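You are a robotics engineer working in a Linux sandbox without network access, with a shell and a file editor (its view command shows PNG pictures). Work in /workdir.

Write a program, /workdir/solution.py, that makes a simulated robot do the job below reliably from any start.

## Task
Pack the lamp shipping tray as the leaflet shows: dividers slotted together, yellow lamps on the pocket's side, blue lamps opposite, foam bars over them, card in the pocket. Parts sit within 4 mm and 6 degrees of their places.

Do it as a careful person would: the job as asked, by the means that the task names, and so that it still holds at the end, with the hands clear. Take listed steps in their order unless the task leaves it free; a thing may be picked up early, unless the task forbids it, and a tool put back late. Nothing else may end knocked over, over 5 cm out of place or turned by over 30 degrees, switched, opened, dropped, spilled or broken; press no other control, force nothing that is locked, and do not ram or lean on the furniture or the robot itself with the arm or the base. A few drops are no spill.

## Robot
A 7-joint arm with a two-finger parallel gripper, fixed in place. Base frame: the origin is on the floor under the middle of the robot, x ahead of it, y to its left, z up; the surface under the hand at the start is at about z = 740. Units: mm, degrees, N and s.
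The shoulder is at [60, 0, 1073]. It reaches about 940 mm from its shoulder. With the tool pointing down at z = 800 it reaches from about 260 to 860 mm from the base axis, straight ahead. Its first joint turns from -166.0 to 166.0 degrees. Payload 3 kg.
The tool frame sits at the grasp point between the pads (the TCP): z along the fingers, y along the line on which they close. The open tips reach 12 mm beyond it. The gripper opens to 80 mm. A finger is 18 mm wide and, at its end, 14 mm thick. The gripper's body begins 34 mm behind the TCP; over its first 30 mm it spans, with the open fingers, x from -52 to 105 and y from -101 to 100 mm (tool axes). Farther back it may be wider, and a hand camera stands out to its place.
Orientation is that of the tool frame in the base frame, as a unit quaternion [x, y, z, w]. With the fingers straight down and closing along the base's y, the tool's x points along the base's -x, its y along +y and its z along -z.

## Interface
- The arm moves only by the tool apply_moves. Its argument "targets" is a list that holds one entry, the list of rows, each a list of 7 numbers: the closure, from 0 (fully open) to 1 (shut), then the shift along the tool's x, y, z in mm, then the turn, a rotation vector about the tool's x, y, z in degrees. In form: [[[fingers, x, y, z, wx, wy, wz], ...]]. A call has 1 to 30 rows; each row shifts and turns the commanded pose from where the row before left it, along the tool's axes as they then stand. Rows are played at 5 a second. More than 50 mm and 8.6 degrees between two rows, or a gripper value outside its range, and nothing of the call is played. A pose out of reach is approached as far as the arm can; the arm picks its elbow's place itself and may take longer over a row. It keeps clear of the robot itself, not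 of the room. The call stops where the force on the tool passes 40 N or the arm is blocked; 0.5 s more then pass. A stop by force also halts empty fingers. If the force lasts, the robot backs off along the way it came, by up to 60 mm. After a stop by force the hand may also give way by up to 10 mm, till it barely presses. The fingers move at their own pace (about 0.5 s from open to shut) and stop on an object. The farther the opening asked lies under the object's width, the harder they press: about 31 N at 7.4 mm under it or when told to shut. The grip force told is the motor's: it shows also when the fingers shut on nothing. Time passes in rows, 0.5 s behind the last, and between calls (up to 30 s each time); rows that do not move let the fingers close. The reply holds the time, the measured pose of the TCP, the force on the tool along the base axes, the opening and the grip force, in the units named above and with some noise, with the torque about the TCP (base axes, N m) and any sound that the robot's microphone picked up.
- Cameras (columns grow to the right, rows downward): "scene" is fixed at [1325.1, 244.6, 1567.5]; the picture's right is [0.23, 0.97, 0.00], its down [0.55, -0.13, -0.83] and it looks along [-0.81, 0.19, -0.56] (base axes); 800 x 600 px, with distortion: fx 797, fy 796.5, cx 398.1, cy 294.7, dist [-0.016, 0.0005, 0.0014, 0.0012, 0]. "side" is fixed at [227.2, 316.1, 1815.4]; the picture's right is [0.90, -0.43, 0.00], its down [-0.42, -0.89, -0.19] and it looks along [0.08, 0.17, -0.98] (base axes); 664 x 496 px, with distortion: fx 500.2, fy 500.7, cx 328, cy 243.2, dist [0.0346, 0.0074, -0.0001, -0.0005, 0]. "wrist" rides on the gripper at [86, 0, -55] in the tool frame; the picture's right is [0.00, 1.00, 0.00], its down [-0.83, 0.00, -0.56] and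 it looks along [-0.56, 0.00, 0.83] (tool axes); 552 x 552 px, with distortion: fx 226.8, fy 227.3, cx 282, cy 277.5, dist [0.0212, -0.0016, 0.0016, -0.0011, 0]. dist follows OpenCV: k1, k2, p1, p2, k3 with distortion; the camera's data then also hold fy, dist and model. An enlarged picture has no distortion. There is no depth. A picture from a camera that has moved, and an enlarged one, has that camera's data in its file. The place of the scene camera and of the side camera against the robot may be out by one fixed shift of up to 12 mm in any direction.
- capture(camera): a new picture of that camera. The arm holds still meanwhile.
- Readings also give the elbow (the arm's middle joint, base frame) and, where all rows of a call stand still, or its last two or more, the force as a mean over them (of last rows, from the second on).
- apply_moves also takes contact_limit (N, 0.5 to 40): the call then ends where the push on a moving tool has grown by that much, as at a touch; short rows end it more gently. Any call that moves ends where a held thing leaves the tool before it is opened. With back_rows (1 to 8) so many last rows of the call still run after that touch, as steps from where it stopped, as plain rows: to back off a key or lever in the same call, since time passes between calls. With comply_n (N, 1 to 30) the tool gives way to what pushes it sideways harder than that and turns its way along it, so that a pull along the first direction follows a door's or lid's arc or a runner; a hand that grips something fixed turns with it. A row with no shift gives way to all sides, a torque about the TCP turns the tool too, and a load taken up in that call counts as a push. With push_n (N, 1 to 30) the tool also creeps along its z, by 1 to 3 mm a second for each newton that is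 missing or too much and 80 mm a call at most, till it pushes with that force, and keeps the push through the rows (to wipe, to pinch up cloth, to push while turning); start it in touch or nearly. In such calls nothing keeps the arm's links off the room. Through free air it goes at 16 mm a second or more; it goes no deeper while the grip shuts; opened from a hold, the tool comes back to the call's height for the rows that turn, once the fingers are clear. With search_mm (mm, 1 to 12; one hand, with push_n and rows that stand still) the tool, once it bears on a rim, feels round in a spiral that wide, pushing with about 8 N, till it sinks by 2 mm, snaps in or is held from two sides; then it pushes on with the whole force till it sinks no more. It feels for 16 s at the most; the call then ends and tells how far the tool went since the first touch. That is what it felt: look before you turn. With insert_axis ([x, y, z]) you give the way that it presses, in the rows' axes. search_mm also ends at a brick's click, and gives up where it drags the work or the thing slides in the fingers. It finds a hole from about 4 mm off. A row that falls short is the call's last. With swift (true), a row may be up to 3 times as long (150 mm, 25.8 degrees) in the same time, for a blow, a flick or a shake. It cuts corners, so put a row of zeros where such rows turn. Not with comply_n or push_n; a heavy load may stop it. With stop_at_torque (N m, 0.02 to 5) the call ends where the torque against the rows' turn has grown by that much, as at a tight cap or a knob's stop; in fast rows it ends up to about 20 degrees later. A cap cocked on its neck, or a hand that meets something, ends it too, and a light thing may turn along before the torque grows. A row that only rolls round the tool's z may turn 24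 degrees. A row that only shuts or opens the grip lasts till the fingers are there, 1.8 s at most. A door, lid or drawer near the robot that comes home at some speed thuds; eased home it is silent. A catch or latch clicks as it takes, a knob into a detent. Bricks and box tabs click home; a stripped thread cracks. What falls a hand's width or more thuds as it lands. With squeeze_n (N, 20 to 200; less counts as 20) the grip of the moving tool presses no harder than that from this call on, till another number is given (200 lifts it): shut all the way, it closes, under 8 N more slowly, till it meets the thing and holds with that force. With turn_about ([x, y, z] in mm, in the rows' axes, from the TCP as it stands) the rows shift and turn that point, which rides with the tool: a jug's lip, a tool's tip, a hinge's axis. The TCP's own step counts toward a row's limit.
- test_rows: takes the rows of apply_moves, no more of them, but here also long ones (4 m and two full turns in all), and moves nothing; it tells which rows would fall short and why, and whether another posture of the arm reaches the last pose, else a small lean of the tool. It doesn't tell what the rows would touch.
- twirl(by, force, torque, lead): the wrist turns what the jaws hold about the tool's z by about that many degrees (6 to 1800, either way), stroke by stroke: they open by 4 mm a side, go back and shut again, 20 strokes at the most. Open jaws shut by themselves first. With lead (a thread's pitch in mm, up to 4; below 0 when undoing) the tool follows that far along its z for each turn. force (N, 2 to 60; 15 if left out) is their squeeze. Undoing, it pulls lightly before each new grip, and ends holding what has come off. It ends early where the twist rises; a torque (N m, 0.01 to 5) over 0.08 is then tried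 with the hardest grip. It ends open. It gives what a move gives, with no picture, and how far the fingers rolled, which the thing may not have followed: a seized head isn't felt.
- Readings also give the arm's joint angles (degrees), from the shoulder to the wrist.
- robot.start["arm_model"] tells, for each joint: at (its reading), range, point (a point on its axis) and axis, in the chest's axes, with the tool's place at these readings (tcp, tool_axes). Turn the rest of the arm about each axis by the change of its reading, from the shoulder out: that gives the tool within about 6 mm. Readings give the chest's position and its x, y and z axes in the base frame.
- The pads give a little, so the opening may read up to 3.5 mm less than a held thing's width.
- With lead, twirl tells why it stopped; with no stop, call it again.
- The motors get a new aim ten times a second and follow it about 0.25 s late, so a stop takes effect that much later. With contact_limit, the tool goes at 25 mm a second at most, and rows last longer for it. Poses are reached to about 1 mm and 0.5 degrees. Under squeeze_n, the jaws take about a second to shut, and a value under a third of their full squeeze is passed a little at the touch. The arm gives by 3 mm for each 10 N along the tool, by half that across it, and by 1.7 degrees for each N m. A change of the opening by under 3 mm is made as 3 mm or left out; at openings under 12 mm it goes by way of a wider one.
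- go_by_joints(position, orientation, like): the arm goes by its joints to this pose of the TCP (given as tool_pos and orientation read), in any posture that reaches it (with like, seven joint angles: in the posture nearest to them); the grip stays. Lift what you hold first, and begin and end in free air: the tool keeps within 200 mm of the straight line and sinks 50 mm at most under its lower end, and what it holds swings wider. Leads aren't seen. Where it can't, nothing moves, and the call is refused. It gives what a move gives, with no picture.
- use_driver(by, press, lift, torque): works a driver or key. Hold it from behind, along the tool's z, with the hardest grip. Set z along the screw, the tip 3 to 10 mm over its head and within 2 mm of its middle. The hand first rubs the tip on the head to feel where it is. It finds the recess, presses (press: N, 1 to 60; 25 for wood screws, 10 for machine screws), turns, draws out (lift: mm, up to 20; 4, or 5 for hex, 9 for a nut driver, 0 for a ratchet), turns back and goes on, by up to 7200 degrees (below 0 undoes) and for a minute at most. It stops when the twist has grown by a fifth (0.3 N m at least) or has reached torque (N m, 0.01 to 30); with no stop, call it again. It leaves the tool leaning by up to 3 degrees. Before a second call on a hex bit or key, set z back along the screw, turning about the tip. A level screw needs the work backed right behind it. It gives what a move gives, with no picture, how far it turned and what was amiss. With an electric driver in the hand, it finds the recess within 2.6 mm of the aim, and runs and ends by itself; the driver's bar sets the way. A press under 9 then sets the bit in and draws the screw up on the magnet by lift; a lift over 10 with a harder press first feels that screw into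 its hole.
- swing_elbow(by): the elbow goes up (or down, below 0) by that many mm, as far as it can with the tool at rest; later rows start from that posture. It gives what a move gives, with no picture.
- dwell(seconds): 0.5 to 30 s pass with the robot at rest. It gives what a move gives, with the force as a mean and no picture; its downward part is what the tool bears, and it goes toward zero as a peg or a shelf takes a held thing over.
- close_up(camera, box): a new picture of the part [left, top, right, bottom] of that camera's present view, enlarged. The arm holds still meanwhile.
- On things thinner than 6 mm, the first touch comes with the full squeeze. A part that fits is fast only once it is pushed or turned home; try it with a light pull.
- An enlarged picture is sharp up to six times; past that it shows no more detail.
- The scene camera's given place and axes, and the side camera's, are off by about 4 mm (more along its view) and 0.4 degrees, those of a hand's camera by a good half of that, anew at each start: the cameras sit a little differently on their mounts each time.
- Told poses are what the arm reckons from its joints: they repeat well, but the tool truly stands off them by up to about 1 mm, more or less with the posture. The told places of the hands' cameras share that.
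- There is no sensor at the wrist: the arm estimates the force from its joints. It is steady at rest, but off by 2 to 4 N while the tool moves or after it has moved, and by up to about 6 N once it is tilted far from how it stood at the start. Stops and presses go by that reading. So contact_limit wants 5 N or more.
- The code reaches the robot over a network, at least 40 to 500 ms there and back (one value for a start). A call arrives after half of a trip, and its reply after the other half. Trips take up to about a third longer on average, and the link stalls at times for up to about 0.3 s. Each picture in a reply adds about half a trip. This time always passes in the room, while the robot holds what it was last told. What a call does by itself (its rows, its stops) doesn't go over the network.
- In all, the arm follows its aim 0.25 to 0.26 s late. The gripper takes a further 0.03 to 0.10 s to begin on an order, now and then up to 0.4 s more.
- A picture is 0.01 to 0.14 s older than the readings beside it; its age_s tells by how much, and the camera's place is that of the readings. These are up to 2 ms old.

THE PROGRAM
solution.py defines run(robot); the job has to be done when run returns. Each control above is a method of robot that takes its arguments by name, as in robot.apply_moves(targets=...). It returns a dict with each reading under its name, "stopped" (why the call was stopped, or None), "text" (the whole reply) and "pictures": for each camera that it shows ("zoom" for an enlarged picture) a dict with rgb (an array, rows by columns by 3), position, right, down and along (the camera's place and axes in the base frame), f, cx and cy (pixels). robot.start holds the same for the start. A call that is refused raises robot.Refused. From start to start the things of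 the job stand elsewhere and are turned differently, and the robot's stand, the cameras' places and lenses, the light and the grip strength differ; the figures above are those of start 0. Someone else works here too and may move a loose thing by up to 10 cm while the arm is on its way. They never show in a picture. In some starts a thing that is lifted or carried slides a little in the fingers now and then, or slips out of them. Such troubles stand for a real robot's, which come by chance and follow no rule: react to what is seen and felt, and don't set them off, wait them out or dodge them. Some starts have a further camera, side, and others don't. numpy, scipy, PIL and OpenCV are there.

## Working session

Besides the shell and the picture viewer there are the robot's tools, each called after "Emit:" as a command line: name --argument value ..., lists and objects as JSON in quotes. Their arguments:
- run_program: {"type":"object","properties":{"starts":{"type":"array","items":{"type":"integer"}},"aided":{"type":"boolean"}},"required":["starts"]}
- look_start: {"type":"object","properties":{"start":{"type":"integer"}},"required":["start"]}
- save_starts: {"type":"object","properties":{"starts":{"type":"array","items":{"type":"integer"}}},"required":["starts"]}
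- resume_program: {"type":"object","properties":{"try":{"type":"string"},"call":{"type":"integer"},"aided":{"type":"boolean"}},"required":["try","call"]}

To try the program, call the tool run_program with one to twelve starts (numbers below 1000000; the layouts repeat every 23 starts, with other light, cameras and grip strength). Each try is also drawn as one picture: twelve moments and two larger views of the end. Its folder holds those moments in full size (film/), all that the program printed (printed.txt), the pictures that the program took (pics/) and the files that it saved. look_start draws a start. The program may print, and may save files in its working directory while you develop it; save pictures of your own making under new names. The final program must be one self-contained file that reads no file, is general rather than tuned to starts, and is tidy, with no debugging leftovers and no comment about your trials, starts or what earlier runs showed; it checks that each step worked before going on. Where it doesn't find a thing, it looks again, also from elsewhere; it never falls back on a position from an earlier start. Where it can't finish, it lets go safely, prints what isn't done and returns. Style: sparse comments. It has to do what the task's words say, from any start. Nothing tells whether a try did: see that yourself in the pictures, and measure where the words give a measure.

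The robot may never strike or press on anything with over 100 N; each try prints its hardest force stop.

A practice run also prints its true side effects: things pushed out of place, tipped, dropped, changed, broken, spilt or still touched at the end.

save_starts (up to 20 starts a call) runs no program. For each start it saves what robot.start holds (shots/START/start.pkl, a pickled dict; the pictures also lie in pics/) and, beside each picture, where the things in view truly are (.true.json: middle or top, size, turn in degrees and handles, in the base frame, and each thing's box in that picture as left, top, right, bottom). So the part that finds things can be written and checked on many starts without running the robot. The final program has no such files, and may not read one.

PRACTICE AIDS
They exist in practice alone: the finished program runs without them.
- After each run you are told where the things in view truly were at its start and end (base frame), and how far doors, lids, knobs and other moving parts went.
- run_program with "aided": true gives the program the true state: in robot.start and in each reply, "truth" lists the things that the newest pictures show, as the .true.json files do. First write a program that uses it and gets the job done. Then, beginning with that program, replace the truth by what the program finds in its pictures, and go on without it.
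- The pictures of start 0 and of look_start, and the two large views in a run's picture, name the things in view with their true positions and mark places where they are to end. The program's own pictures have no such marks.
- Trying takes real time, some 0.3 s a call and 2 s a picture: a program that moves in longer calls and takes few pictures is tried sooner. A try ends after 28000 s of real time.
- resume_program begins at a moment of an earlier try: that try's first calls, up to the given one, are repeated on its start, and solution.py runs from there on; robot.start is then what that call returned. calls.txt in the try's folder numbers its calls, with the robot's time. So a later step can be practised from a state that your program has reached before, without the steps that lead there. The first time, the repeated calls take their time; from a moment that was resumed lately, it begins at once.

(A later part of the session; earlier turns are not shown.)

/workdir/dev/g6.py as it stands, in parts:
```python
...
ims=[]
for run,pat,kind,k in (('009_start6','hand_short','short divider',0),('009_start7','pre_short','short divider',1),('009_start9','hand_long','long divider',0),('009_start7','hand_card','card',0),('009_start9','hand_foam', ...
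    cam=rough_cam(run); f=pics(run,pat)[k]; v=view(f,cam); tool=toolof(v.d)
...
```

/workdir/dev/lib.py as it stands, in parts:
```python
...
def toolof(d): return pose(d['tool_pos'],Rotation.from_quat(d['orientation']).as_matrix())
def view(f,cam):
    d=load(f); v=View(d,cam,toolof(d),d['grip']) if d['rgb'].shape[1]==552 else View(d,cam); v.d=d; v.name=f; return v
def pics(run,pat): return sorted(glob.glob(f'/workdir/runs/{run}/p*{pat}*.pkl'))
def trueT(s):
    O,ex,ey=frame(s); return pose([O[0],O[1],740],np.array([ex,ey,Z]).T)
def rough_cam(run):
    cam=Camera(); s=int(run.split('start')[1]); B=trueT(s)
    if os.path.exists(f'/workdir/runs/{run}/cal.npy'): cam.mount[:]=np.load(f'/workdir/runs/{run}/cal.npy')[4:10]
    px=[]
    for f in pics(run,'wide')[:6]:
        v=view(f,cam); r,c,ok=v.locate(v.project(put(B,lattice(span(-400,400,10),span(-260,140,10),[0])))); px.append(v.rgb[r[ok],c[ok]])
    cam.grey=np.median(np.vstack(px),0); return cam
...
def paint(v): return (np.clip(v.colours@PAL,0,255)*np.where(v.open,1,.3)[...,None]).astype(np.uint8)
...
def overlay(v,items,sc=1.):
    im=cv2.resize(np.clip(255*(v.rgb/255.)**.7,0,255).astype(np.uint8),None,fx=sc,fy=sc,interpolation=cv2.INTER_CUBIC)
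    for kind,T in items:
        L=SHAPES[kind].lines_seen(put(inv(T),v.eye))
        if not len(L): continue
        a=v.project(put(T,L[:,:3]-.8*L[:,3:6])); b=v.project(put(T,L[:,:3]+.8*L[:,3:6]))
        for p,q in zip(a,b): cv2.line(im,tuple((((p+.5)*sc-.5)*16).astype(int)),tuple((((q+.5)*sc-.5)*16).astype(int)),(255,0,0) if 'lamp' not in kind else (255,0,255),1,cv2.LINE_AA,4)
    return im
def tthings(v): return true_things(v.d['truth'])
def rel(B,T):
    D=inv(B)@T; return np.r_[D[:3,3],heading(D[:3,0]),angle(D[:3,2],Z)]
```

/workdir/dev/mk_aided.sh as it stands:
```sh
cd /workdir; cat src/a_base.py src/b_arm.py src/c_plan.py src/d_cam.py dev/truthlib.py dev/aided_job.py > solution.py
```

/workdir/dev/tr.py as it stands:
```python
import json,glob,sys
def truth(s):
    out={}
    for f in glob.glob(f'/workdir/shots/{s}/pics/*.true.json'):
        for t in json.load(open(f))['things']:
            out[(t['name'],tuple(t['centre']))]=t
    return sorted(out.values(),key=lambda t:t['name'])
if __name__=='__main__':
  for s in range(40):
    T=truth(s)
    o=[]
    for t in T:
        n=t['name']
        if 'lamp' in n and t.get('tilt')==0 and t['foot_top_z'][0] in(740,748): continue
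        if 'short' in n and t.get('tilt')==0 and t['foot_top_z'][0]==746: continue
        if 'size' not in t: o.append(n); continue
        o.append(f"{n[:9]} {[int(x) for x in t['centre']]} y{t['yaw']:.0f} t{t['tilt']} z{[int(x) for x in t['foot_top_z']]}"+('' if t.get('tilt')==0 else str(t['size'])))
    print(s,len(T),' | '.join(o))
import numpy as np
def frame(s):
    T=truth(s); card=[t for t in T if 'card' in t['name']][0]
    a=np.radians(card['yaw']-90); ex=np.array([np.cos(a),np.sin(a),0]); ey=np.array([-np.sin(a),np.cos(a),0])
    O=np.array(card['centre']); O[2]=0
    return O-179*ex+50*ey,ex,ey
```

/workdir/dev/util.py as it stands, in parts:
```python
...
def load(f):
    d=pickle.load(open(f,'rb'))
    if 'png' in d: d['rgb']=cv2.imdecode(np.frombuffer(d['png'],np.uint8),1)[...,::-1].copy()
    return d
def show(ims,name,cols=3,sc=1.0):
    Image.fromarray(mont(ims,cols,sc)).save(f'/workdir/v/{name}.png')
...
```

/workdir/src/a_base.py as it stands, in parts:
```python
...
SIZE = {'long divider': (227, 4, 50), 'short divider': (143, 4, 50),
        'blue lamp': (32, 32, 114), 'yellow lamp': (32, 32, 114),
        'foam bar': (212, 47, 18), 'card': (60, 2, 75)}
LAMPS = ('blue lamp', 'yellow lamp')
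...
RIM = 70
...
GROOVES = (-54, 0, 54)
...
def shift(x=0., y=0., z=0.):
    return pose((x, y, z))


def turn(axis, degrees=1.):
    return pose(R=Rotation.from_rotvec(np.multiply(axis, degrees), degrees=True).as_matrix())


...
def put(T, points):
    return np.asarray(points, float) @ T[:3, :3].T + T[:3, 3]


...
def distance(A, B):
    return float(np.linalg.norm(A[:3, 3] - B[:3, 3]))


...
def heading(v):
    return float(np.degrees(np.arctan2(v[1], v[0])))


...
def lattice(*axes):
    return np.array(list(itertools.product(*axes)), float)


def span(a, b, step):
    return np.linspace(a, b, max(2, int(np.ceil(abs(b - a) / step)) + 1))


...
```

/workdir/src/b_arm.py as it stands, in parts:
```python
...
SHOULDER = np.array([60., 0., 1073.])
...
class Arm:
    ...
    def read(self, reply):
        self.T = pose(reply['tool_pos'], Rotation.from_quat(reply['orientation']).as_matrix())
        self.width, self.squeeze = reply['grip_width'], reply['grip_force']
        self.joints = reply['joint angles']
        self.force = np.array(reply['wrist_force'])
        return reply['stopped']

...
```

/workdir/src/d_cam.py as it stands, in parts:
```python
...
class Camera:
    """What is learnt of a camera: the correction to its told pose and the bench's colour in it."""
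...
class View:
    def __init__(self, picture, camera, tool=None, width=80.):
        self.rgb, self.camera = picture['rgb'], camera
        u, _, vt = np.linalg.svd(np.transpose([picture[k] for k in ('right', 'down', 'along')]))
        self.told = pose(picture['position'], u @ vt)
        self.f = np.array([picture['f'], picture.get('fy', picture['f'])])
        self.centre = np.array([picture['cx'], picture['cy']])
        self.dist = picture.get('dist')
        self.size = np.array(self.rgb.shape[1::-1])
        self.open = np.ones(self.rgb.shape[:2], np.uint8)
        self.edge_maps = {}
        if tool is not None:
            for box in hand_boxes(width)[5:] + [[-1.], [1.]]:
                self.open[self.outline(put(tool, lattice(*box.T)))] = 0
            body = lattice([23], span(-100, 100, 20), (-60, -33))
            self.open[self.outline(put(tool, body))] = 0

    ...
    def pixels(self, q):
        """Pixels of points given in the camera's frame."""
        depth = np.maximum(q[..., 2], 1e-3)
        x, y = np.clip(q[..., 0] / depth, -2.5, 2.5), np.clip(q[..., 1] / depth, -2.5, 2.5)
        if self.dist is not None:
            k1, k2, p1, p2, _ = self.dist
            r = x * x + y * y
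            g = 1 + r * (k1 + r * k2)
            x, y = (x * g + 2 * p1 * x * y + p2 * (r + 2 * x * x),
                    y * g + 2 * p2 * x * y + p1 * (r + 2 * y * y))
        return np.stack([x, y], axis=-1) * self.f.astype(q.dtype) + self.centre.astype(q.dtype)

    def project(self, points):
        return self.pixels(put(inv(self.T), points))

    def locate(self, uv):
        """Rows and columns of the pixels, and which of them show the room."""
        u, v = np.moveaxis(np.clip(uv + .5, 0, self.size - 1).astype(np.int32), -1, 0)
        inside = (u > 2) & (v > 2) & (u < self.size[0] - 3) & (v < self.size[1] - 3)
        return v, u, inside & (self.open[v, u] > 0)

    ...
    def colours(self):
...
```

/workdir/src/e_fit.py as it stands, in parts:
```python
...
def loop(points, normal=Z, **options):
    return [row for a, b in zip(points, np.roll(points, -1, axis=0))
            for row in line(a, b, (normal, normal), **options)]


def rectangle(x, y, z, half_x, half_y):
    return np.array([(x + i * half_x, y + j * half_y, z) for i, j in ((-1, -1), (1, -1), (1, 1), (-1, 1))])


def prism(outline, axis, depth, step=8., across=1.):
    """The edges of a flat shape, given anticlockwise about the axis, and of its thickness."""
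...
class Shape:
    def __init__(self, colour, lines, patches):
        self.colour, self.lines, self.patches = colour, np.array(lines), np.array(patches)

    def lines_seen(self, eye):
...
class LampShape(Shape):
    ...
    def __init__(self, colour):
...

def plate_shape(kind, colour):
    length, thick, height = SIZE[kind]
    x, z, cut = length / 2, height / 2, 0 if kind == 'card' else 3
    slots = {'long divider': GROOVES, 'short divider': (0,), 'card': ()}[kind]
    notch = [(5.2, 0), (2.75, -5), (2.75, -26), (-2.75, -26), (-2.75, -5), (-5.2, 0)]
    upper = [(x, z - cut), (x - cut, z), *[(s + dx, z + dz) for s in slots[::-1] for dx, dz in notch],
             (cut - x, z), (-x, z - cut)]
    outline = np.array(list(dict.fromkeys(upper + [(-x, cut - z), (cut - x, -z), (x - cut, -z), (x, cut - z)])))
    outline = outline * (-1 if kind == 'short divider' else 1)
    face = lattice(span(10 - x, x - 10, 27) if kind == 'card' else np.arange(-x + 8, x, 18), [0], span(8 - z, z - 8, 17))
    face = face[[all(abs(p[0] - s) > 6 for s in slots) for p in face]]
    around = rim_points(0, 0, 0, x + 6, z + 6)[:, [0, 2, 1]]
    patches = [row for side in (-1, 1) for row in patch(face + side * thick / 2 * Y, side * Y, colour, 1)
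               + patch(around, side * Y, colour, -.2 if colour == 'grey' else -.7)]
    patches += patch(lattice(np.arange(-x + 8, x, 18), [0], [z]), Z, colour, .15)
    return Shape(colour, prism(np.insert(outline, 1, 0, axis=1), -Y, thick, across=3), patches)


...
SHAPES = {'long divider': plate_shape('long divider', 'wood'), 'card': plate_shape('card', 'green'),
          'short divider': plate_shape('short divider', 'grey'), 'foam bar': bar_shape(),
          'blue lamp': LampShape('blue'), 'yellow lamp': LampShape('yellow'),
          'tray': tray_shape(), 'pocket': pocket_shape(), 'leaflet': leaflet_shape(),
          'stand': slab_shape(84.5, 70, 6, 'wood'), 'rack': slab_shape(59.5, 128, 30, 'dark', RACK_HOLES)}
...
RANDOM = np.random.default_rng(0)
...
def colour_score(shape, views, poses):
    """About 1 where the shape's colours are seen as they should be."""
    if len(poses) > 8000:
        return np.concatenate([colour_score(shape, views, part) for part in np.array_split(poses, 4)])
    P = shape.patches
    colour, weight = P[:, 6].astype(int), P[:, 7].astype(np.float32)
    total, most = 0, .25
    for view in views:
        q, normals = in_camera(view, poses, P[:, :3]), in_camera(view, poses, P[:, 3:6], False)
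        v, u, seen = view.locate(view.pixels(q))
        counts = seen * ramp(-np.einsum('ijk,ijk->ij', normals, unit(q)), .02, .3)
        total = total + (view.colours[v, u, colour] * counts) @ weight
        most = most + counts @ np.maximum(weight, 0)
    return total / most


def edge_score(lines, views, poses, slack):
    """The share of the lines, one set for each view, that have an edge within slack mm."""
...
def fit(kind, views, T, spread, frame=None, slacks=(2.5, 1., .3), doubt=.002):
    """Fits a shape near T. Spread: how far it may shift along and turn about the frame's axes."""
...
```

View /workdir/v/g1.png

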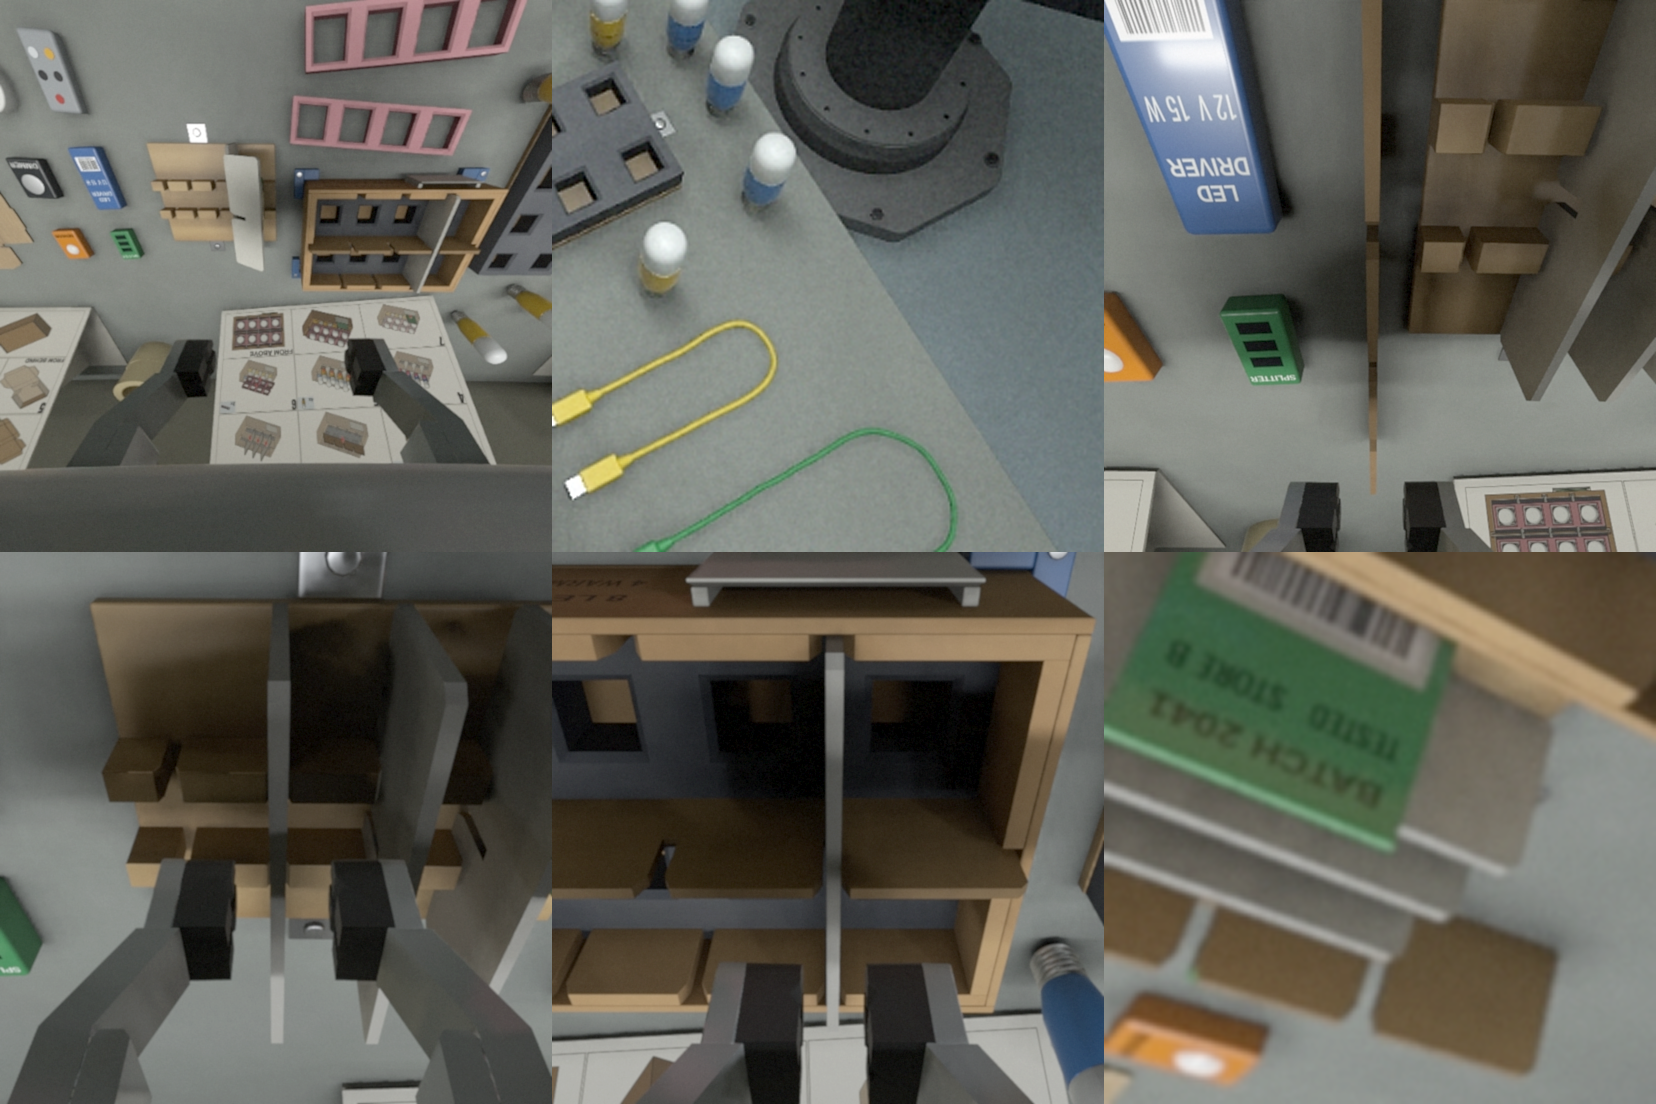

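```bash
cd /workdir; python3 - <<'E'
s=open('src/e_fit.py').read()
old=s[s.index("def plate_shape"):s.index("    face = lattice(span(10 - x")]
new='''def plate_shape(kind, colour):
    length, thick, height = SIZE[kind]
    x, z = length / 2, height / 2
    slots = {'long divider': GROOVES, 'short divider': (0,), 'card': ()}[kind]
    notch = [(5.2, 0), (2.75, -5), (2.75, -26), (-2.75, -26), (-2.75, -5), (-5.2, 0)]
    notches = [(s + dx, z + dz) for s in slots[::-1] for dx, dz in notch]
    upper, lower = (notches, []) if kind == 'long divider' else ([], list(-np.reshape(notches, (-1, 2))))
    left, right = ([(-x, -z)], [(x, -z)]) if kind == 'card' else ([(-x, 6 - z), (3 - x, -z)], [(x - 3, -z), (x, 6 - z)])
    outline = np.array([(x, z), *upper, (-x, z), *left, *lower, *right])
'''
s=s.replace(old,new)
open('src/e_fit.py','w').write(s)
E
cat > dev/g8.py <<'E'
from lib import *
for kind,pat in (('long divider','long'),('short divider','short'),('card','card'),('foam bar','foam'),('blue lamp','blue'),('yellow lamp','yellow')):
  out=[]
  for run in ('009_start6','009_start7','009_start9','009_start11','008_start2','009_start5','009_start4'):
    cam=rough_cam(run); s=int(run.split('start')[1]); c=np.load(f'/workdir/runs/{run}/cal.npy'); off=c[:3]-trueT(s)[:3,3]; off[2]-=70
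    for g in pics(run,'low_'+pat)[:3]:
        n=int(os.path.basename(g)[1:4]); f=pics(run,'%03d_pre'%(n-1))[0]
        v,w=view(f,cam),view(g,cam); tool=toolof(w.d)
        t=min([t for t in tthings(w) if t.kind==kind],key=lambda t:distance(t.T,tool))
        if t.raw['tilt']>1: continue
        T0=shift(*off)@t.T; row=[]
        for vs in ([v],[w],[v,w]):
            d=RANDOM.uniform(-3,3,3)
            F=fit(kind,vs,T0@shift(d[0],d[1],0)@turn(Z,d[2]/3),(3,3,0,0,0,0 if kind in LAMPS else 1.5))
            r=rel(T0,F.T); row+=[r[0],r[1],r[3] if kind not in LAMPS else 0,F.edges,F.colour]
        out.append(row)
  out=np.array(out); print(kind,len(out)); print(' mean',out.mean(0)); print(' sd  ',out.std(0)); print(' max ',abs(out).max(0)); print(' min ',abs(out).min(0))
E
cd dev; time python3 g8.py
```

```text
Traceback (most recent call last):
  File "/workdir/dev/g8.py", line 14, in <module>
    F=fit(kind,vs,T0@shift(d[0],d[1],0)@turn(Z,d[2]/3),(3,3,0,0,0,0 if kind in LAMPS else 1.5))
  File "/workdir/src/e_fit.py", line 267, in fit
    row = climb(score, row, spread * (1 if k == 0 else min(1, 1.2 * slacks[k - 1] / spread[:3].max())),
  File "/workdir/src/e_fit.py", line 234, in climb
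    elite = rows[np.argsort(-score(rows))[:6 + 2 * len(free)]]
                             ~~~~~^^^^^^
  File "/workdir/src/e_fit.py", line 264, in score
    value = edge_score(lines, views, poses, slack) - doubt * np.sum((rows / (spread + 1e-9)) ** 2, axis=1)
            ~~~~~~~~~~^^^^^^^^^^^^^^^^^^^^^^^^^^^^
  File "/workdir/src/e_fit.py", line 213, in edge_score
    found = cv2.remap(view.edges(slack * np.median(scale)), uv, None, cv2.INTER_LINEAR)
cv2.error: OpenCV(4.12.0) /io/opencv/modules/imgproc/src/imgwarp.cpp:1821: error: (-215:Assertion failed) ((map1.type() == CV_32FC2 || map1.type() == CV_16SC2) && map2.empty()) || (map1.type() == CV_32FC1 && map2.type() == CV_32FC1) in function 'remap'


real	0m1.001s
user	0m1.122s
sys	0m0.056s
```

```bash
cd /workdir; python3 - <<'E'
s=open('src/d_cam.py').read()
s=s.replace("self.dist = picture.get('dist')","self.dist = [float(k) for k in picture.get('dist', ())]").replace("if self.dist is not None:","if self.dist:")
open('src/d_cam.py','w').write(s)
E
cd dev; time python3 g8.py
```

```text
long divider 6
 mean [-0.26  0.15 -0.11  0.57  0.34 -0.11  0.13 -0.1   0.51  0.32 -0.21  0.14 -0.1   0.54  0.48]
 sd   [0.49 0.23 0.26 0.04 0.02 0.84 0.18 0.25 0.02 0.02 0.68 0.19 0.26 0.03 0.03]
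 max  [0.96 0.55 0.43 0.63 0.37 1.31 0.38 0.4  0.54 0.35 1.27 0.46 0.42 0.57 0.51]
 min  [0.01 0.01 0.04 0.52 0.31 0.01 0.1  0.02 0.49 0.28 0.   0.06 0.07 0.5  0.44]
short divider 17
 mean [-1.02  0.21 -0.03  0.6   0.37 -2.03  0.22 -0.05  0.6   0.33 -1.68  0.22 -0.04  0.6   0.51]
 sd   [1.47 0.44 0.12 0.04 0.   1.79 0.44 0.11 0.03 0.01 0.61 0.42 0.11 0.03 0.01]
 max  [2.94 1.07 0.24 0.65 0.38 8.55 1.13 0.29 0.65 0.36 3.09 1.01 0.23 0.64 0.53]
 min  [0.86 0.05 0.01 0.52 0.36 0.33 0.   0.   0.55 0.31 0.98 0.02 0.01 0.53 0.5 ]
card 5
 mean [ 0.82  0.26  0.03  0.77  0.37  6.79 -0.01  0.14  0.69  0.37  1.05  0.14  0.06  0.73  0.54]
 sd   [0.19 0.3  0.1  0.02 0.01 4.22 0.21 0.18 0.05 0.01 0.31 0.26 0.12 0.02 0.01]
 max  [ 1.18  0.6   0.18  0.79  0.38 12.74  0.36  0.43  0.78  0.38  1.59  0.42  0.18  0.77  0.55]
 min  [0.61 0.31 0.04 0.75 0.34 1.14 0.1  0.1  0.63 0.35 0.72 0.11 0.1  0.71 0.51]
foam bar 18
 mean [-0.3   0.35 -0.02  0.71  0.76 -0.87  0.44 -0.    0.61  0.69 -0.37  0.39 -0.02  0.66  0.8 ]
 sd   [0.58 0.39 0.23 0.03 0.05 1.32 0.36 0.23 0.06 0.03 0.7  0.38 0.21 0.04 0.03]
 max  [2.32 1.04 0.49 0.76 0.84 4.82 1.03 0.48 0.7  0.74 2.58 0.96 0.48 0.72 0.83]
 min  [0.   0.04 0.04 0.64 0.64 0.02 0.02 0.01 0.47 0.62 0.01 0.01 0.03 0.55 0.7 ]
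blue lamp 18
 mean [ 0.16 -0.36  0.    0.65  0.58  0.23 -0.47  0.    0.64  0.6   0.17 -0.46  0.    0.65  0.72]
 sd   [0.86 1.03 0.   0.04 0.04 0.95 1.08 0.   0.04 0.04 0.89 1.02 0.   0.04 0.05]
 max  [1.47 1.77 0.   0.7  0.63 1.83 2.21 0.   0.71 0.65 1.53 1.96 0.   0.71 0.77]
 min  [0.1  0.04 0.   0.57 0.43 0.18 0.01 0.   0.55 0.51 0.14 0.   0.   0.57 0.6 ]
yellow lamp 18
 mean [0.02 0.07 0.   0.64 0.38 0.07 0.03 0.   0.65 0.44 0.03 0.04 0.   0.66 0.51]
 sd   [0.61 0.66 0.   0.04 0.08 0.61 0.75 0.   0.04 0.08 0.61 0.7  0.   0.02 0.09]
 max  [1.42 1.38 0.   0.72 0.59 1.35 1.61 0.   0.73 0.6  1.42 1.47 0.   0.7  0.73]
 min  [0.02 0.06 0.   0.6  0.21 0.01 0.04 0.   0.58 0.25 0.04 0.16 0.   0.61 0.3 ]
real	0m29.992s
user	0m29.770s
sys	0m0.328s
```

```bash
cd /workdir/dev; cat > g7.py <<'E'
from lib import *
ims=[]
for run in ('009_start9','009_start11'):
    cam=rough_cam(run); s=int(run.split('start')[1]); c=np.load(f'/workdir/runs/{run}/cal.npy'); off=c[:3]-trueT(s)[:3,3]; off[2]-=70
    f=pics(run,'pre_short')[0]; v=view(f,cam); tool=toolof(v.d)
    ts=[t for t in tthings(v) if t.kind=='short divider']; t=min(ts,key=lambda t:distance(t.T,tool)); print(t.raw,off)
    for sc,p in ((4,(-71,0,0)),(4,(71,0,25))):
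        im=overlay(v,[(t.kind,shift(*off)@t.T) for t in ts],sc); u=(v.project(put(t.T,p))*sc).astype(int)
        u=np.clip(u-[150,250],0,552*sc-500)
        ims.append(im[u[1]:u[1]+500,u[0]:u[0]+700])
show(ims,'g1',2,1.0)
E
python3 g7.py
```

```text
{'name': 'short divider', 'centre': [697.0, 251.0, 771.0], 'size': [143.0, 4.0, 50.0], 'yaw': 45.0, 'tilt': 0, 'foot_top_z': [746.0, 796.0]} [-0.01 -0.08  0.51]
{'name': 'short divider', 'centre': [720.0, -215.0, 771.0], 'size': [143.0, 4.0, 50.0], 'yaw': 0.0, 'tilt': 0, 'foot_top_z': [746.0, 796.0]} [-0.5   0.2   0.54]
```

View /workdir/v/g1.png

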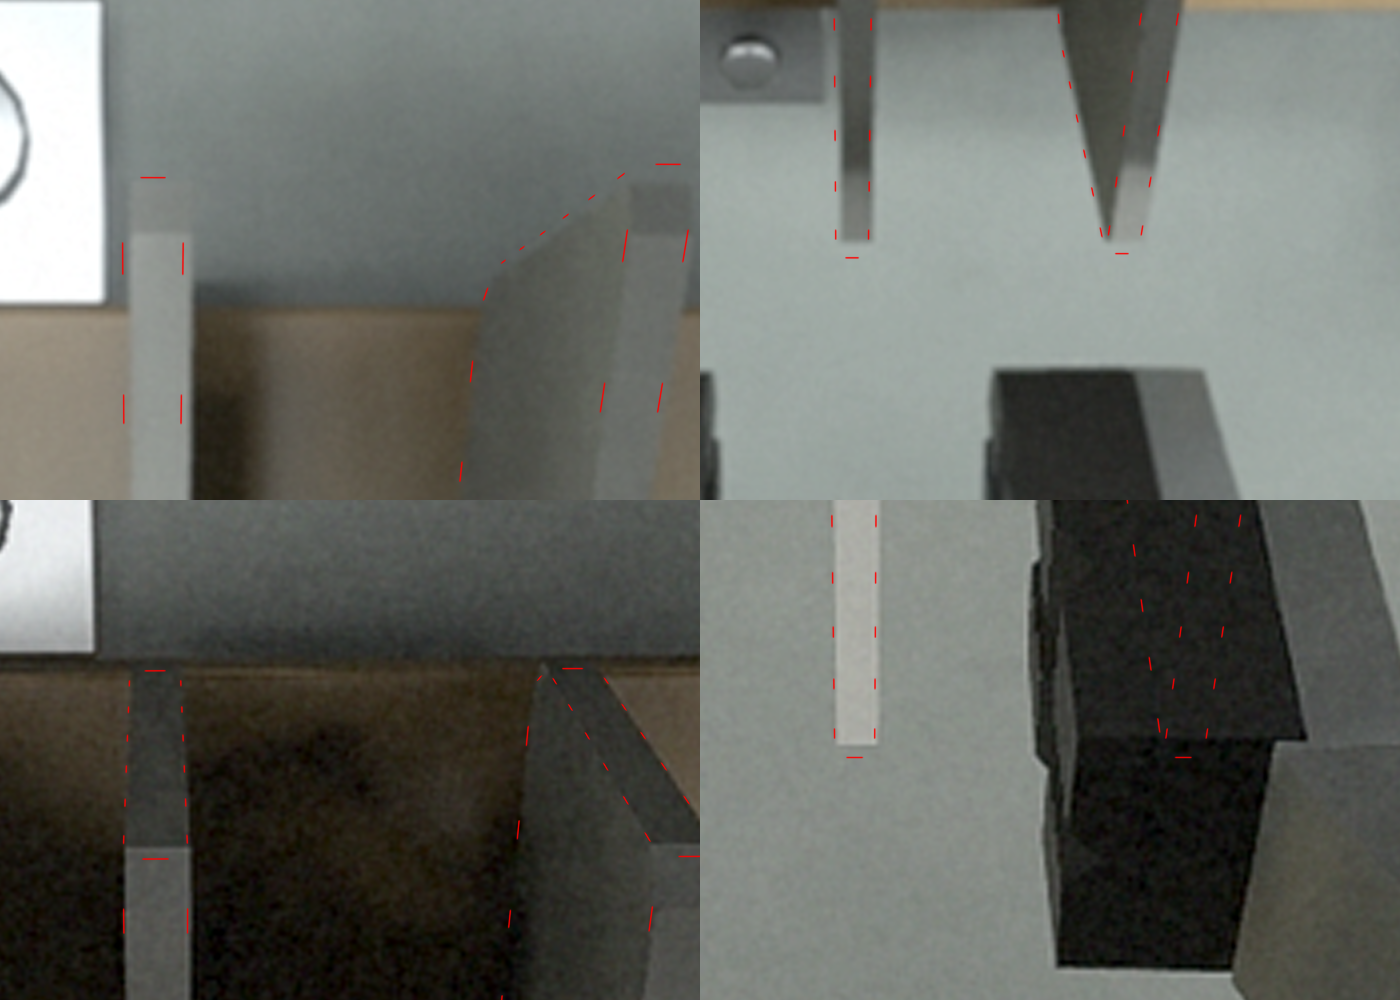

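```bash
cd /workdir; python3 - <<'E'
s=open('src/e_fit.py').read()
old=s[s.index("    upper, lower = (notches"):s.index("    face = lattice(span(10 - x")]
new='''    cut = 0 if kind == 'card' else 3
    outline = [(x, z - cut), (x - cut, z), *notches, (cut - x, z), (-x, z - cut),
               (-x, cut - z), (cut - x, -z), (x - cut, -z), (x, cut - z)]
    outline = np.array(list(dict.fromkeys(outline))) * (-1 if kind == 'short divider' else 1)
'''
s=s.replace(old,new)
open('src/e_fit.py','w').write(s)
s=open('dev/g8.py').read()
s=s.replace("for vs in ([v],[w],[v,w]):","for vs in ([v],[v,w],wide[3:],[v]+wide[3:]):").replace("    for g in pics(run,'low_'+pat)[:3]:","    wide=[view(f,cam) for f in pics(run,'wide')]\n    for g in pics(run,'low_'+pat)[:3]:").replace(",('foam bar','foam'),('blue lamp','blue'),('yellow lamp','yellow')","")
open('dev/g8.py','w').write(s)
E
cd dev; time python3 g8.py
```

```text
long divider 6
 mean [-0.22  0.15 -0.11  0.59  0.34 -0.17  0.14 -0.1   0.55  0.49 -0.3  -0.48  0.07  0.45  0.75 -0.31  0.08 -0.1   0.48  0.76]
 sd   [0.5  0.23 0.26 0.04 0.02 0.66 0.18 0.25 0.02 0.03 0.29 0.26 0.32 0.04 0.05 0.38 0.24 0.25 0.04 0.05]
 max  [0.94 0.55 0.4  0.65 0.37 1.15 0.45 0.4  0.58 0.53 0.67 0.86 0.6  0.49 0.79 0.82 0.48 0.39 0.52 0.79]
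 min  [0.01 0.   0.   0.53 0.31 0.   0.06 0.07 0.51 0.44 0.16 0.12 0.03 0.38 0.63 0.   0.04 0.03 0.42 0.66]
short divider 17
 mean [ 0.06  0.21 -0.03  0.59  0.37 -0.    0.22 -0.03  0.58  0.52 -0.45 -0.31  0.01  0.47  0.63 -0.17  0.16 -0.04  0.49  0.64]
 sd   [0.77 0.44 0.11 0.04 0.   0.53 0.42 0.1  0.02 0.01 0.51 0.36 0.17 0.02 0.1  0.45 0.41 0.1  0.02 0.09]
 max  [2.4  1.06 0.25 0.68 0.38 1.37 1.   0.23 0.61 0.54 1.35 0.78 0.38 0.5  0.76 1.32 0.92 0.22 0.52 0.74]
 min  [0.05 0.04 0.02 0.52 0.36 0.01 0.   0.01 0.51 0.5  0.02 0.03 0.01 0.42 0.42 0.07 0.04 0.   0.44 0.45]
card 5
 mean [ 0.82  0.26  0.04  0.77  0.37  1.43  0.13  0.05  0.73  0.54 -0.12 -0.24 -0.05  0.52  0.37  0.61  0.22 -0.03  0.56  0.4 ]
 sd   [0.19 0.3  0.1  0.02 0.01 0.99 0.25 0.12 0.03 0.02 0.45 0.33 0.13 0.03 0.03 0.1  0.3  0.1  0.03 0.03]
 max  [1.18 0.61 0.16 0.79 0.38 3.38 0.42 0.19 0.77 0.55 0.89 0.84 0.3  0.55 0.42 0.77 0.58 0.2  0.59 0.44]
 min  [0.61 0.3  0.04 0.75 0.34 0.7  0.11 0.08 0.67 0.51 0.08 0.03 0.   0.47 0.33 0.46 0.25 0.01 0.51 0.36]
real	0m23.014s
user	0m22.870s
sys	0m0.330s
```

```bash
cd /workdir; python3 - <<'E'
s=open('src/e_fit.py').read()
s=s.replace('''    def __init__(self, colour, lines, patches):
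        self.colour, self.lines, self.patches = colour, np.array(lines), np.array(patches)
''','''    def __init__(self, colour, lines, patches, sketch=()):
        self.colour, self.lines, self.patches = colour, np.array(lines), np.array(patches)
        self.sketch = np.array(sketch)
''')
s=s.replace("return Shape(colour, prism(np.insert(outline, 1, 0, axis=1), -Y, thick, across=3), patches)",
"""return Shape(colour, prism(np.insert(outline, 1, 0, axis=1), -Y, thick, across=3), patches,
                 loop(rectangle(0, 0, 0, x, z)[:, [0, 2, 1]], step=12))""")
s=s.replace('''    if len(poses) > 8000:
        return np.concatenate([colour_score(shape, views, part) for part in np.array_split(poses, 4)])
''','')
open('src/e_fit.py','w').write(s)
E
cat > src/f_find.py <<'E'


# ---------------------------------------------------------------- finding things

def grid_poses(frame, points, turns):
    """Every one of the turns at every one of the points, both given in the frame."""
    poses = np.tile(turns, (len(points), 1, 1))
    poses[:, :3, 3] += np.repeat(points, len(turns), axis=0)
    return frame @ poses


def yaws(step, full=180):
    return np.array([turn(Z, a) for a in np.arange(0, full, step)])


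def coloured(views, colour, frame, points, share=.55):
    """The points that have the colour in most of the views that show them."""
    seen, hits = 0, 0
    for view in views:
        v, u, inside = view.locate(view.project(put(frame, points)))
        seen, hits = seen + inside, hits + inside * view.colours[v, u, COLOURS.index(colour)]
    return points[(hits > share * seen) & (seen >= min(2, len(views)))]


def best_guesses(kind, views, poses, count, apart=12.):
    """The poses that look most like the thing, no two of them much alike."""
    shape = SHAPES[kind]

    def score(part):
        outline = edge_score([shape.sketch] * len(views), views, part, 2.5)
        return outline + (.15 if shape.colour == 'grey' else .6) * colour_score(shape, views, part)

    if not len(poses):
        return []
    poses = poses[np.argsort(-np.concatenate([score(poses[k:k + 4000]) for k in range(0, len(poses), 4000)]))]
    axes = [2] if kind in LAMPS else [0, 2]
    kept = []
    while len(poses) and len(kept) < count:
        kept.append(poses[0])
        alike = (abs(np.einsum('nij,ij->nj', poses[:, :3, axes], poses[0][:3, axes])) > .95).all(axis=1)
        poses = poses[~alike | (np.linalg.norm(poses[:, :3, 3] - poses[0][:3, 3], axis=1) > apart)]
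    return kept


def on_bench(s, degrees):
    return (s, s, 0, 0, 0, degrees)


def find_fixture(kind, views, frame, points, turns, step, count=4):
    fits = [fit(kind, views, T, on_bench(step, 3), slacks=(6, 3, 1.5))
            for T in best_guesses(kind, views, grid_poses(frame, points, turns), count, 3 * step)]
    return max(fits, key=lambda f: f.score, default=None)


def find_tray(view, top):
    """The tray in one far picture, with its -y side towards the robot."""
    points = lattice(np.arange(-600, 1000, 10), np.arange(-950, 950, 10), [top])
    points = points[abs(np.linalg.norm(points[:, :2] - SHOULDER[:2], axis=1) - 600) < 280]
    wood = coloured([view], 'wood', np.eye(4), points + RIM * Z)
    points = points[cKDTree(wood[:, :2]).query(points[:, :2])[0] < 80] if len(wood) else points[:0]
    found = find_fixture('tray', [view], np.eye(4), points, yaws(9), 10, 8)
    if found and found.T[:3, 1] @ (found.T[:3, 3] - SHOULDER) < 0:
        found.T = found.T @ turn(Z, 180)
    return found
E
cat > dev/g9.py <<'E'
from lib import *
for s in range(40):
    st=pickle.load(open(f'/workdir/shots/{s}/start.pkl','rb')); B=trueT(s); o=[]
    for name in ('scene','side'):
        if name not in st['pictures']: continue
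        cam=Camera(); v=View(st['pictures'][name],cam); cam.grey=np.median(v.rgb.reshape(-1,3),0)
        t=time.time(); F=find_tray(v,740)
        o.append(f"{name} {rel(B,F.T)[[0,1,3]].round()} e{F.edges:.2f} c{F.colour:.2f} {time.time()-t:.1f}s" if F else name+' none')
    print(s,B[:2,3].round(),round(heading(B[:3,0])),*o)
E
cd dev; time python3 g9.py
```

```text
0 [320. 620.] 0 scene [-10.  10.  -0.] e0.69 c0.57 1.2s side [-1.  6.  0.] e0.84 c0.68 1.0s
1 [453. 424.] -45 scene [-6.  1. -0.] e0.76 c0.54 1.4s side [-11.  -4.  -0.] e0.75 c0.54 1.2s
2 [382. 495.] -45 scene [-9. -5. -0.] e0.79 c0.52 1.7s side [-6. -6. -0.] e0.80 c0.69 1.4s
3 [720.  80.] -90 scene [-12.   3.  -0.] e0.78 c0.53 1.3s side [-11.   6.  -0.] e0.77 c0.72 1.4s
4 [559. 460.] -45 scene [  192. -1388.   179.] e0.25 c0.43 1.7s side [ 569. -302.   -0.] e0.07 c0.38 1.2s
5 [382. 495.] -45 scene [ 0. 18.  1.] e0.73 c0.46 1.5s side [-2.  5. -0.] e0.83 c0.59 1.4s
6 [320. 620.] 0 scene [ 4.  9. -0.] e0.80 c0.57 1.4s side [ 3.  4. -0.] e0.83 c0.66 1.3s
7 [559. 530.] -45 scene [-5.  5. -0.] e0.77 c0.54 1.3s side [ 1.  7. -0.] e0.81 c0.74 1.4s
8 [594. 424.] -45 scene [-11.   2.  -0.] e0.79 c0.61 1.4s side [-5.  3. -0.] e0.80 c0.73 1.4s
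9 [559. 460.] -45 scene [-1.  1.  0.] e0.75 c0.58 1.7s side [-4. -3. -0.] e0.86 c0.68 1.2s
10 [523. 495.] -45 scene [10.  8.  0.] e0.78 c0.53 1.5s side [ 7.  3. -0.] e0.85 c0.71 1.4s
11 [770.  30.] -90 scene [ 6.  2. -0.] e0.81 c0.59 1.5s side [ 9.  7. -0.] e0.80 c0.72 1.3s
12 [382. 495.] -45 scene [4. 4. 0.] e0.82 c0.51 1.4s side [-0.  0.  0.] e0.82 c0.71 1.6s
13 [453. 424.] -45 scene [-2.  7.  0.] e0.67 c0.64 1.9s side [759. -70. -84.] e0.07 c0.38 1.4s
14 [720.  30.] -90 scene [-7.  1. -0.] e0.76 c0.60 1.4s side [-5. -1. -0.] e0.80 c0.67 1.5s
15 [453. 424.] -45 scene [ 2. -1. -0.] e0.85 c0.54 1.6s side [7. 1. 0.] e0.85 c0.72 1.6s
16 [453. 424.] -45 scene [-3. -9. -0.] e0.80 c0.56 1.9s side [661. -47. -81.] e0.15 c0.53 1.7s
17 [720.  30.] -90 scene [-2.  9. -0.] e0.76 c0.61 1.6s side [ 0. -2.  0.] e0.79 c0.74 1.5s
18 [488. 530.] -45 scene [ 2. -3. -1.] e0.80 c0.60 1.8s side [ 5.  9. -0.] e0.86 c0.78 1.5s
19 [523. 495.] -45 scene [-1.  9. -0.] e0.77 c0.64 1.6s side [ 4.  6. -0.] e0.81 c0.64 1.4s
20 [488. 530.] -45 scene [-19.  16.  -0.] e0.72 c0.59 1.4s side [-3. 10.  0.] e0.79 c0.73 1.5s
21 [594. 424.] -45 scene [-4. -0.  0.] e0.83 c0.51 1.6s side [6. 5. 0.] e0.78 c0.69 1.3s
22 [594. 354.] -45 scene [-3. 17.  0.] e0.72 c0.52 1.5s side [-7. -0. -0.] e0.84 c0.59 1.5s
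23 [320. 620.] 0 scene [ 4.  7. -1.] e0.81 c0.53 1.2s side [-2. -4. -0.] e0.87 c0.64 1.1s
24 [453. 424.] -45 scene [ 5. -4.  0.] e0.83 c0.51 1.5s side [ 2. -3.  0.] e0.80 c0.68 1.5s
25 [382. 495.] -45 scene [-12. -10.  -0.] e0.79 c0.54 1.4s side [-8.  5.  0.] e0.83 c0.68 1.6s
26 [720.  80.] -90 scene [-0.  4. -0.] e0.83 c0.56 1.5s side [-5.  8. -0.] e0.84 c0.68 1.5s
27 [559. 460.] -45 scene [-2. -6. -0.] e0.63 c0.53 1.6s side [ 2. -3. -0.] e0.78 c0.70 1.5s
28 [382. 495.] -45 scene [ -3. -10.  -0.] e0.82 c0.52 1.4s side [13. -0. -0.] e0.80 c0.66 1.5s
29 [320. 620.] 0 scene [-5.  9. -0.] e0.76 c0.59 1.4s side [-1. -4. -1.] e0.87 c0.63 1.4s
30 [559. 530.] -45 scene [ 4. -6. -0.] e0.80 c0.57 1.5s side [3. 9. 0.] e0.78 c0.72 1.3s
31 [594. 424.] -45 scene [13.  7. -0.] e0.72 c0.62 1.6s side [-1.  1.  0.] e0.81 c0.65 1.3s
32 [559. 460.] -45 scene [-7. -2. -1.] e0.75 c0.52 1.4s side [-5.  2. -0.] e0.71 c0.67 1.5s
33 [523. 495.] -45 scene [-6. -7.  0.] e0.65 c0.53 1.6s side [-7. -1. -0.] e0.84 c0.62 1.4s
34 [770.  30.] -90 scene [-10.   1.   0.] e0.80 c0.51 1.4s side [-5.  6.  0.] e0.86 c0.75 1.3s
35 [382. 495.] -45 scene [-11.  -4.   0.] e0.78 c0.58 1.5s side [ 809. -145. -144.] e0.00 c0.57 1.7s
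36 [453. 424.] -45 scene [-3.  5. -0.] e0.66 c0.63 2.1s side [-2. -4. -0.] e0.87 c0.68 1.7s
37 [720.  30.] -90 scene [-10.  -8.  -0.] e0.68 c0.63 1.9s side [8. 5. 0.] e0.80 c0.56 1.4s
38 [453. 424.] -45 scene [-1. 10.  0.] e0.80 c0.64 1.5s side [ 812. -174. -125.] e0.02 c0.49 1.5s
39 [453. 424.] -45 scene [-6.  7.  0.] e0.75 c0.63 1.7s side [-1.  4. -0.] e0.86 c0.67 1.3s
real	1m59.341s
user	3m0.841s
sys	0m3.499s
```

```bash
cd /workdir/dev; cat > g7.py <<'E'
from lib import *
ims=[]
for s in (4,):
    st=pickle.load(open(f'/workdir/shots/{s}/start.pkl','rb')); B=trueT(s)
    for name in ('scene','side'):
        cam=Camera(); v=View(st['pictures'][name],cam); cam.grey=np.median(v.rgb.reshape(-1,3),0); print(cam.grey)
        ims+=[cv2.resize(overlay(v,[('tray',B)]),(664,496)),cv2.resize(paint(v),(664,496))]
show(ims,'g1',2,1.0)
E
python3 g7.py
```

```text
[70. 77. 74.]Traceback (most recent call last):
  File "/workdir/dev/g7.py", line 7, in <module>
    ims+=[cv2.resize(overlay(v,[('tray',B)]),(664,496)),cv2.resize(paint(v),(664,496))]
                                                                   ~~~~~^^^
  File "/workdir/dev/lib.py", line 22, in paint
    def paint(v): return (np.clip(v.colours@PAL,0,255)*np.where(v.open,1,.3)[...,None]).astype(np.uint8)
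                                  ~~~~~~~~~^~~~
ValueError: matmul: Input operand 1 has a mismatch in its core dimension 0, with gufunc signature (n?,k),(k,m?)->(n?,m?) (size 9 is different from 8)
```

View /workdir/v/g1.png

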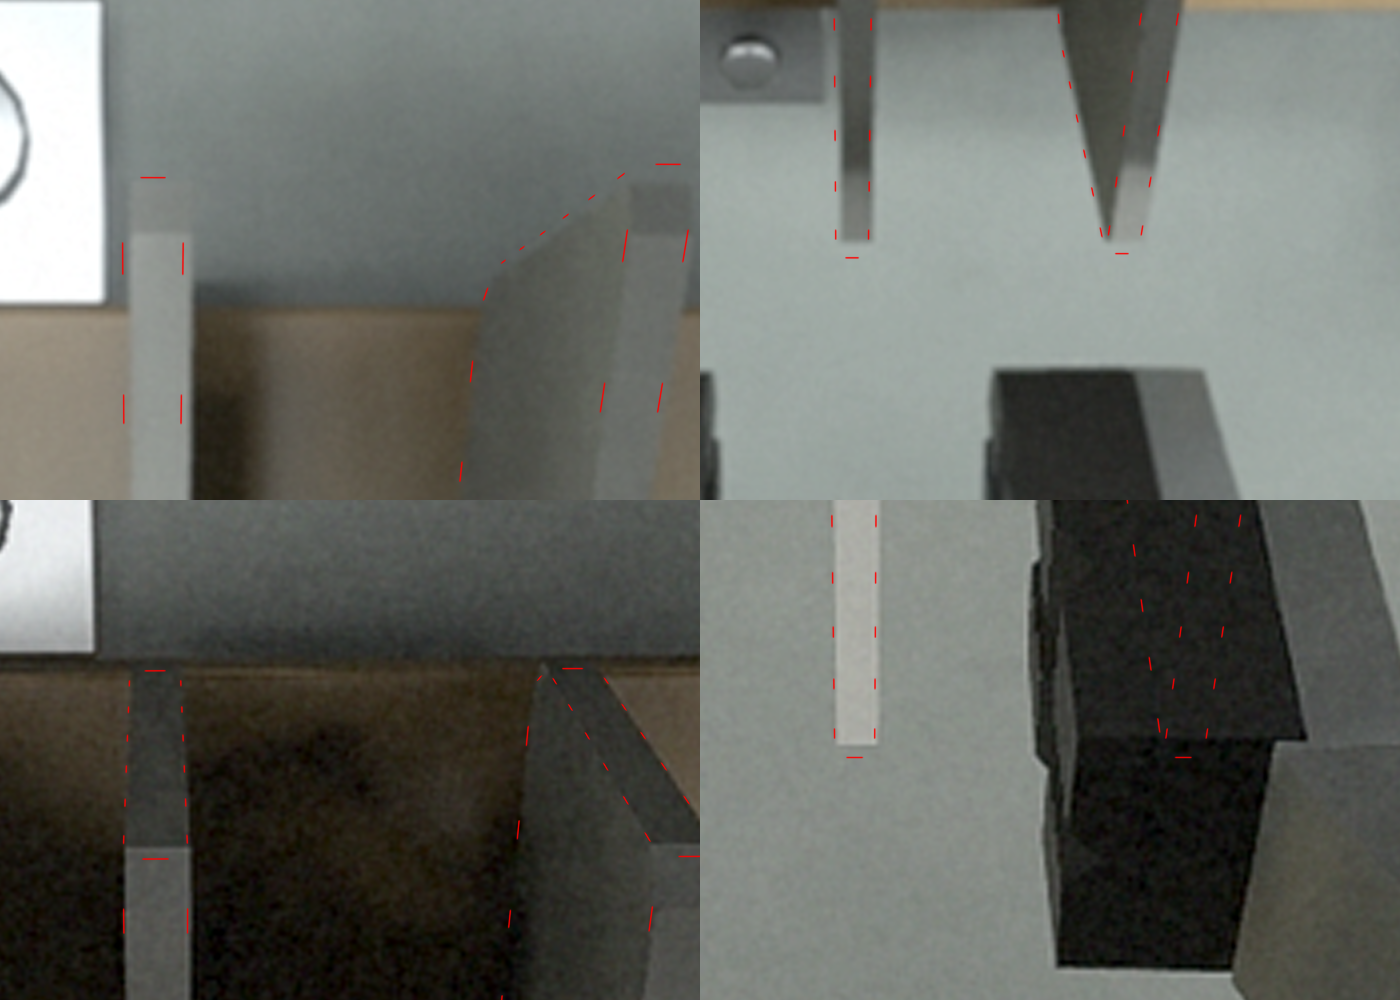

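```bash
cd /workdir/dev; sed -i 's/^PAL=.*/PAL=np.array([(150,90,30),(255,230,0),(255,90,170),(0,80,255),(0,200,0),(155,155,155),(90,110,110),(0,0,0)],float)/' lib.py; python3 g7.py
```

```text
[70. 77. 74.]
[86. 91. 82.]
```

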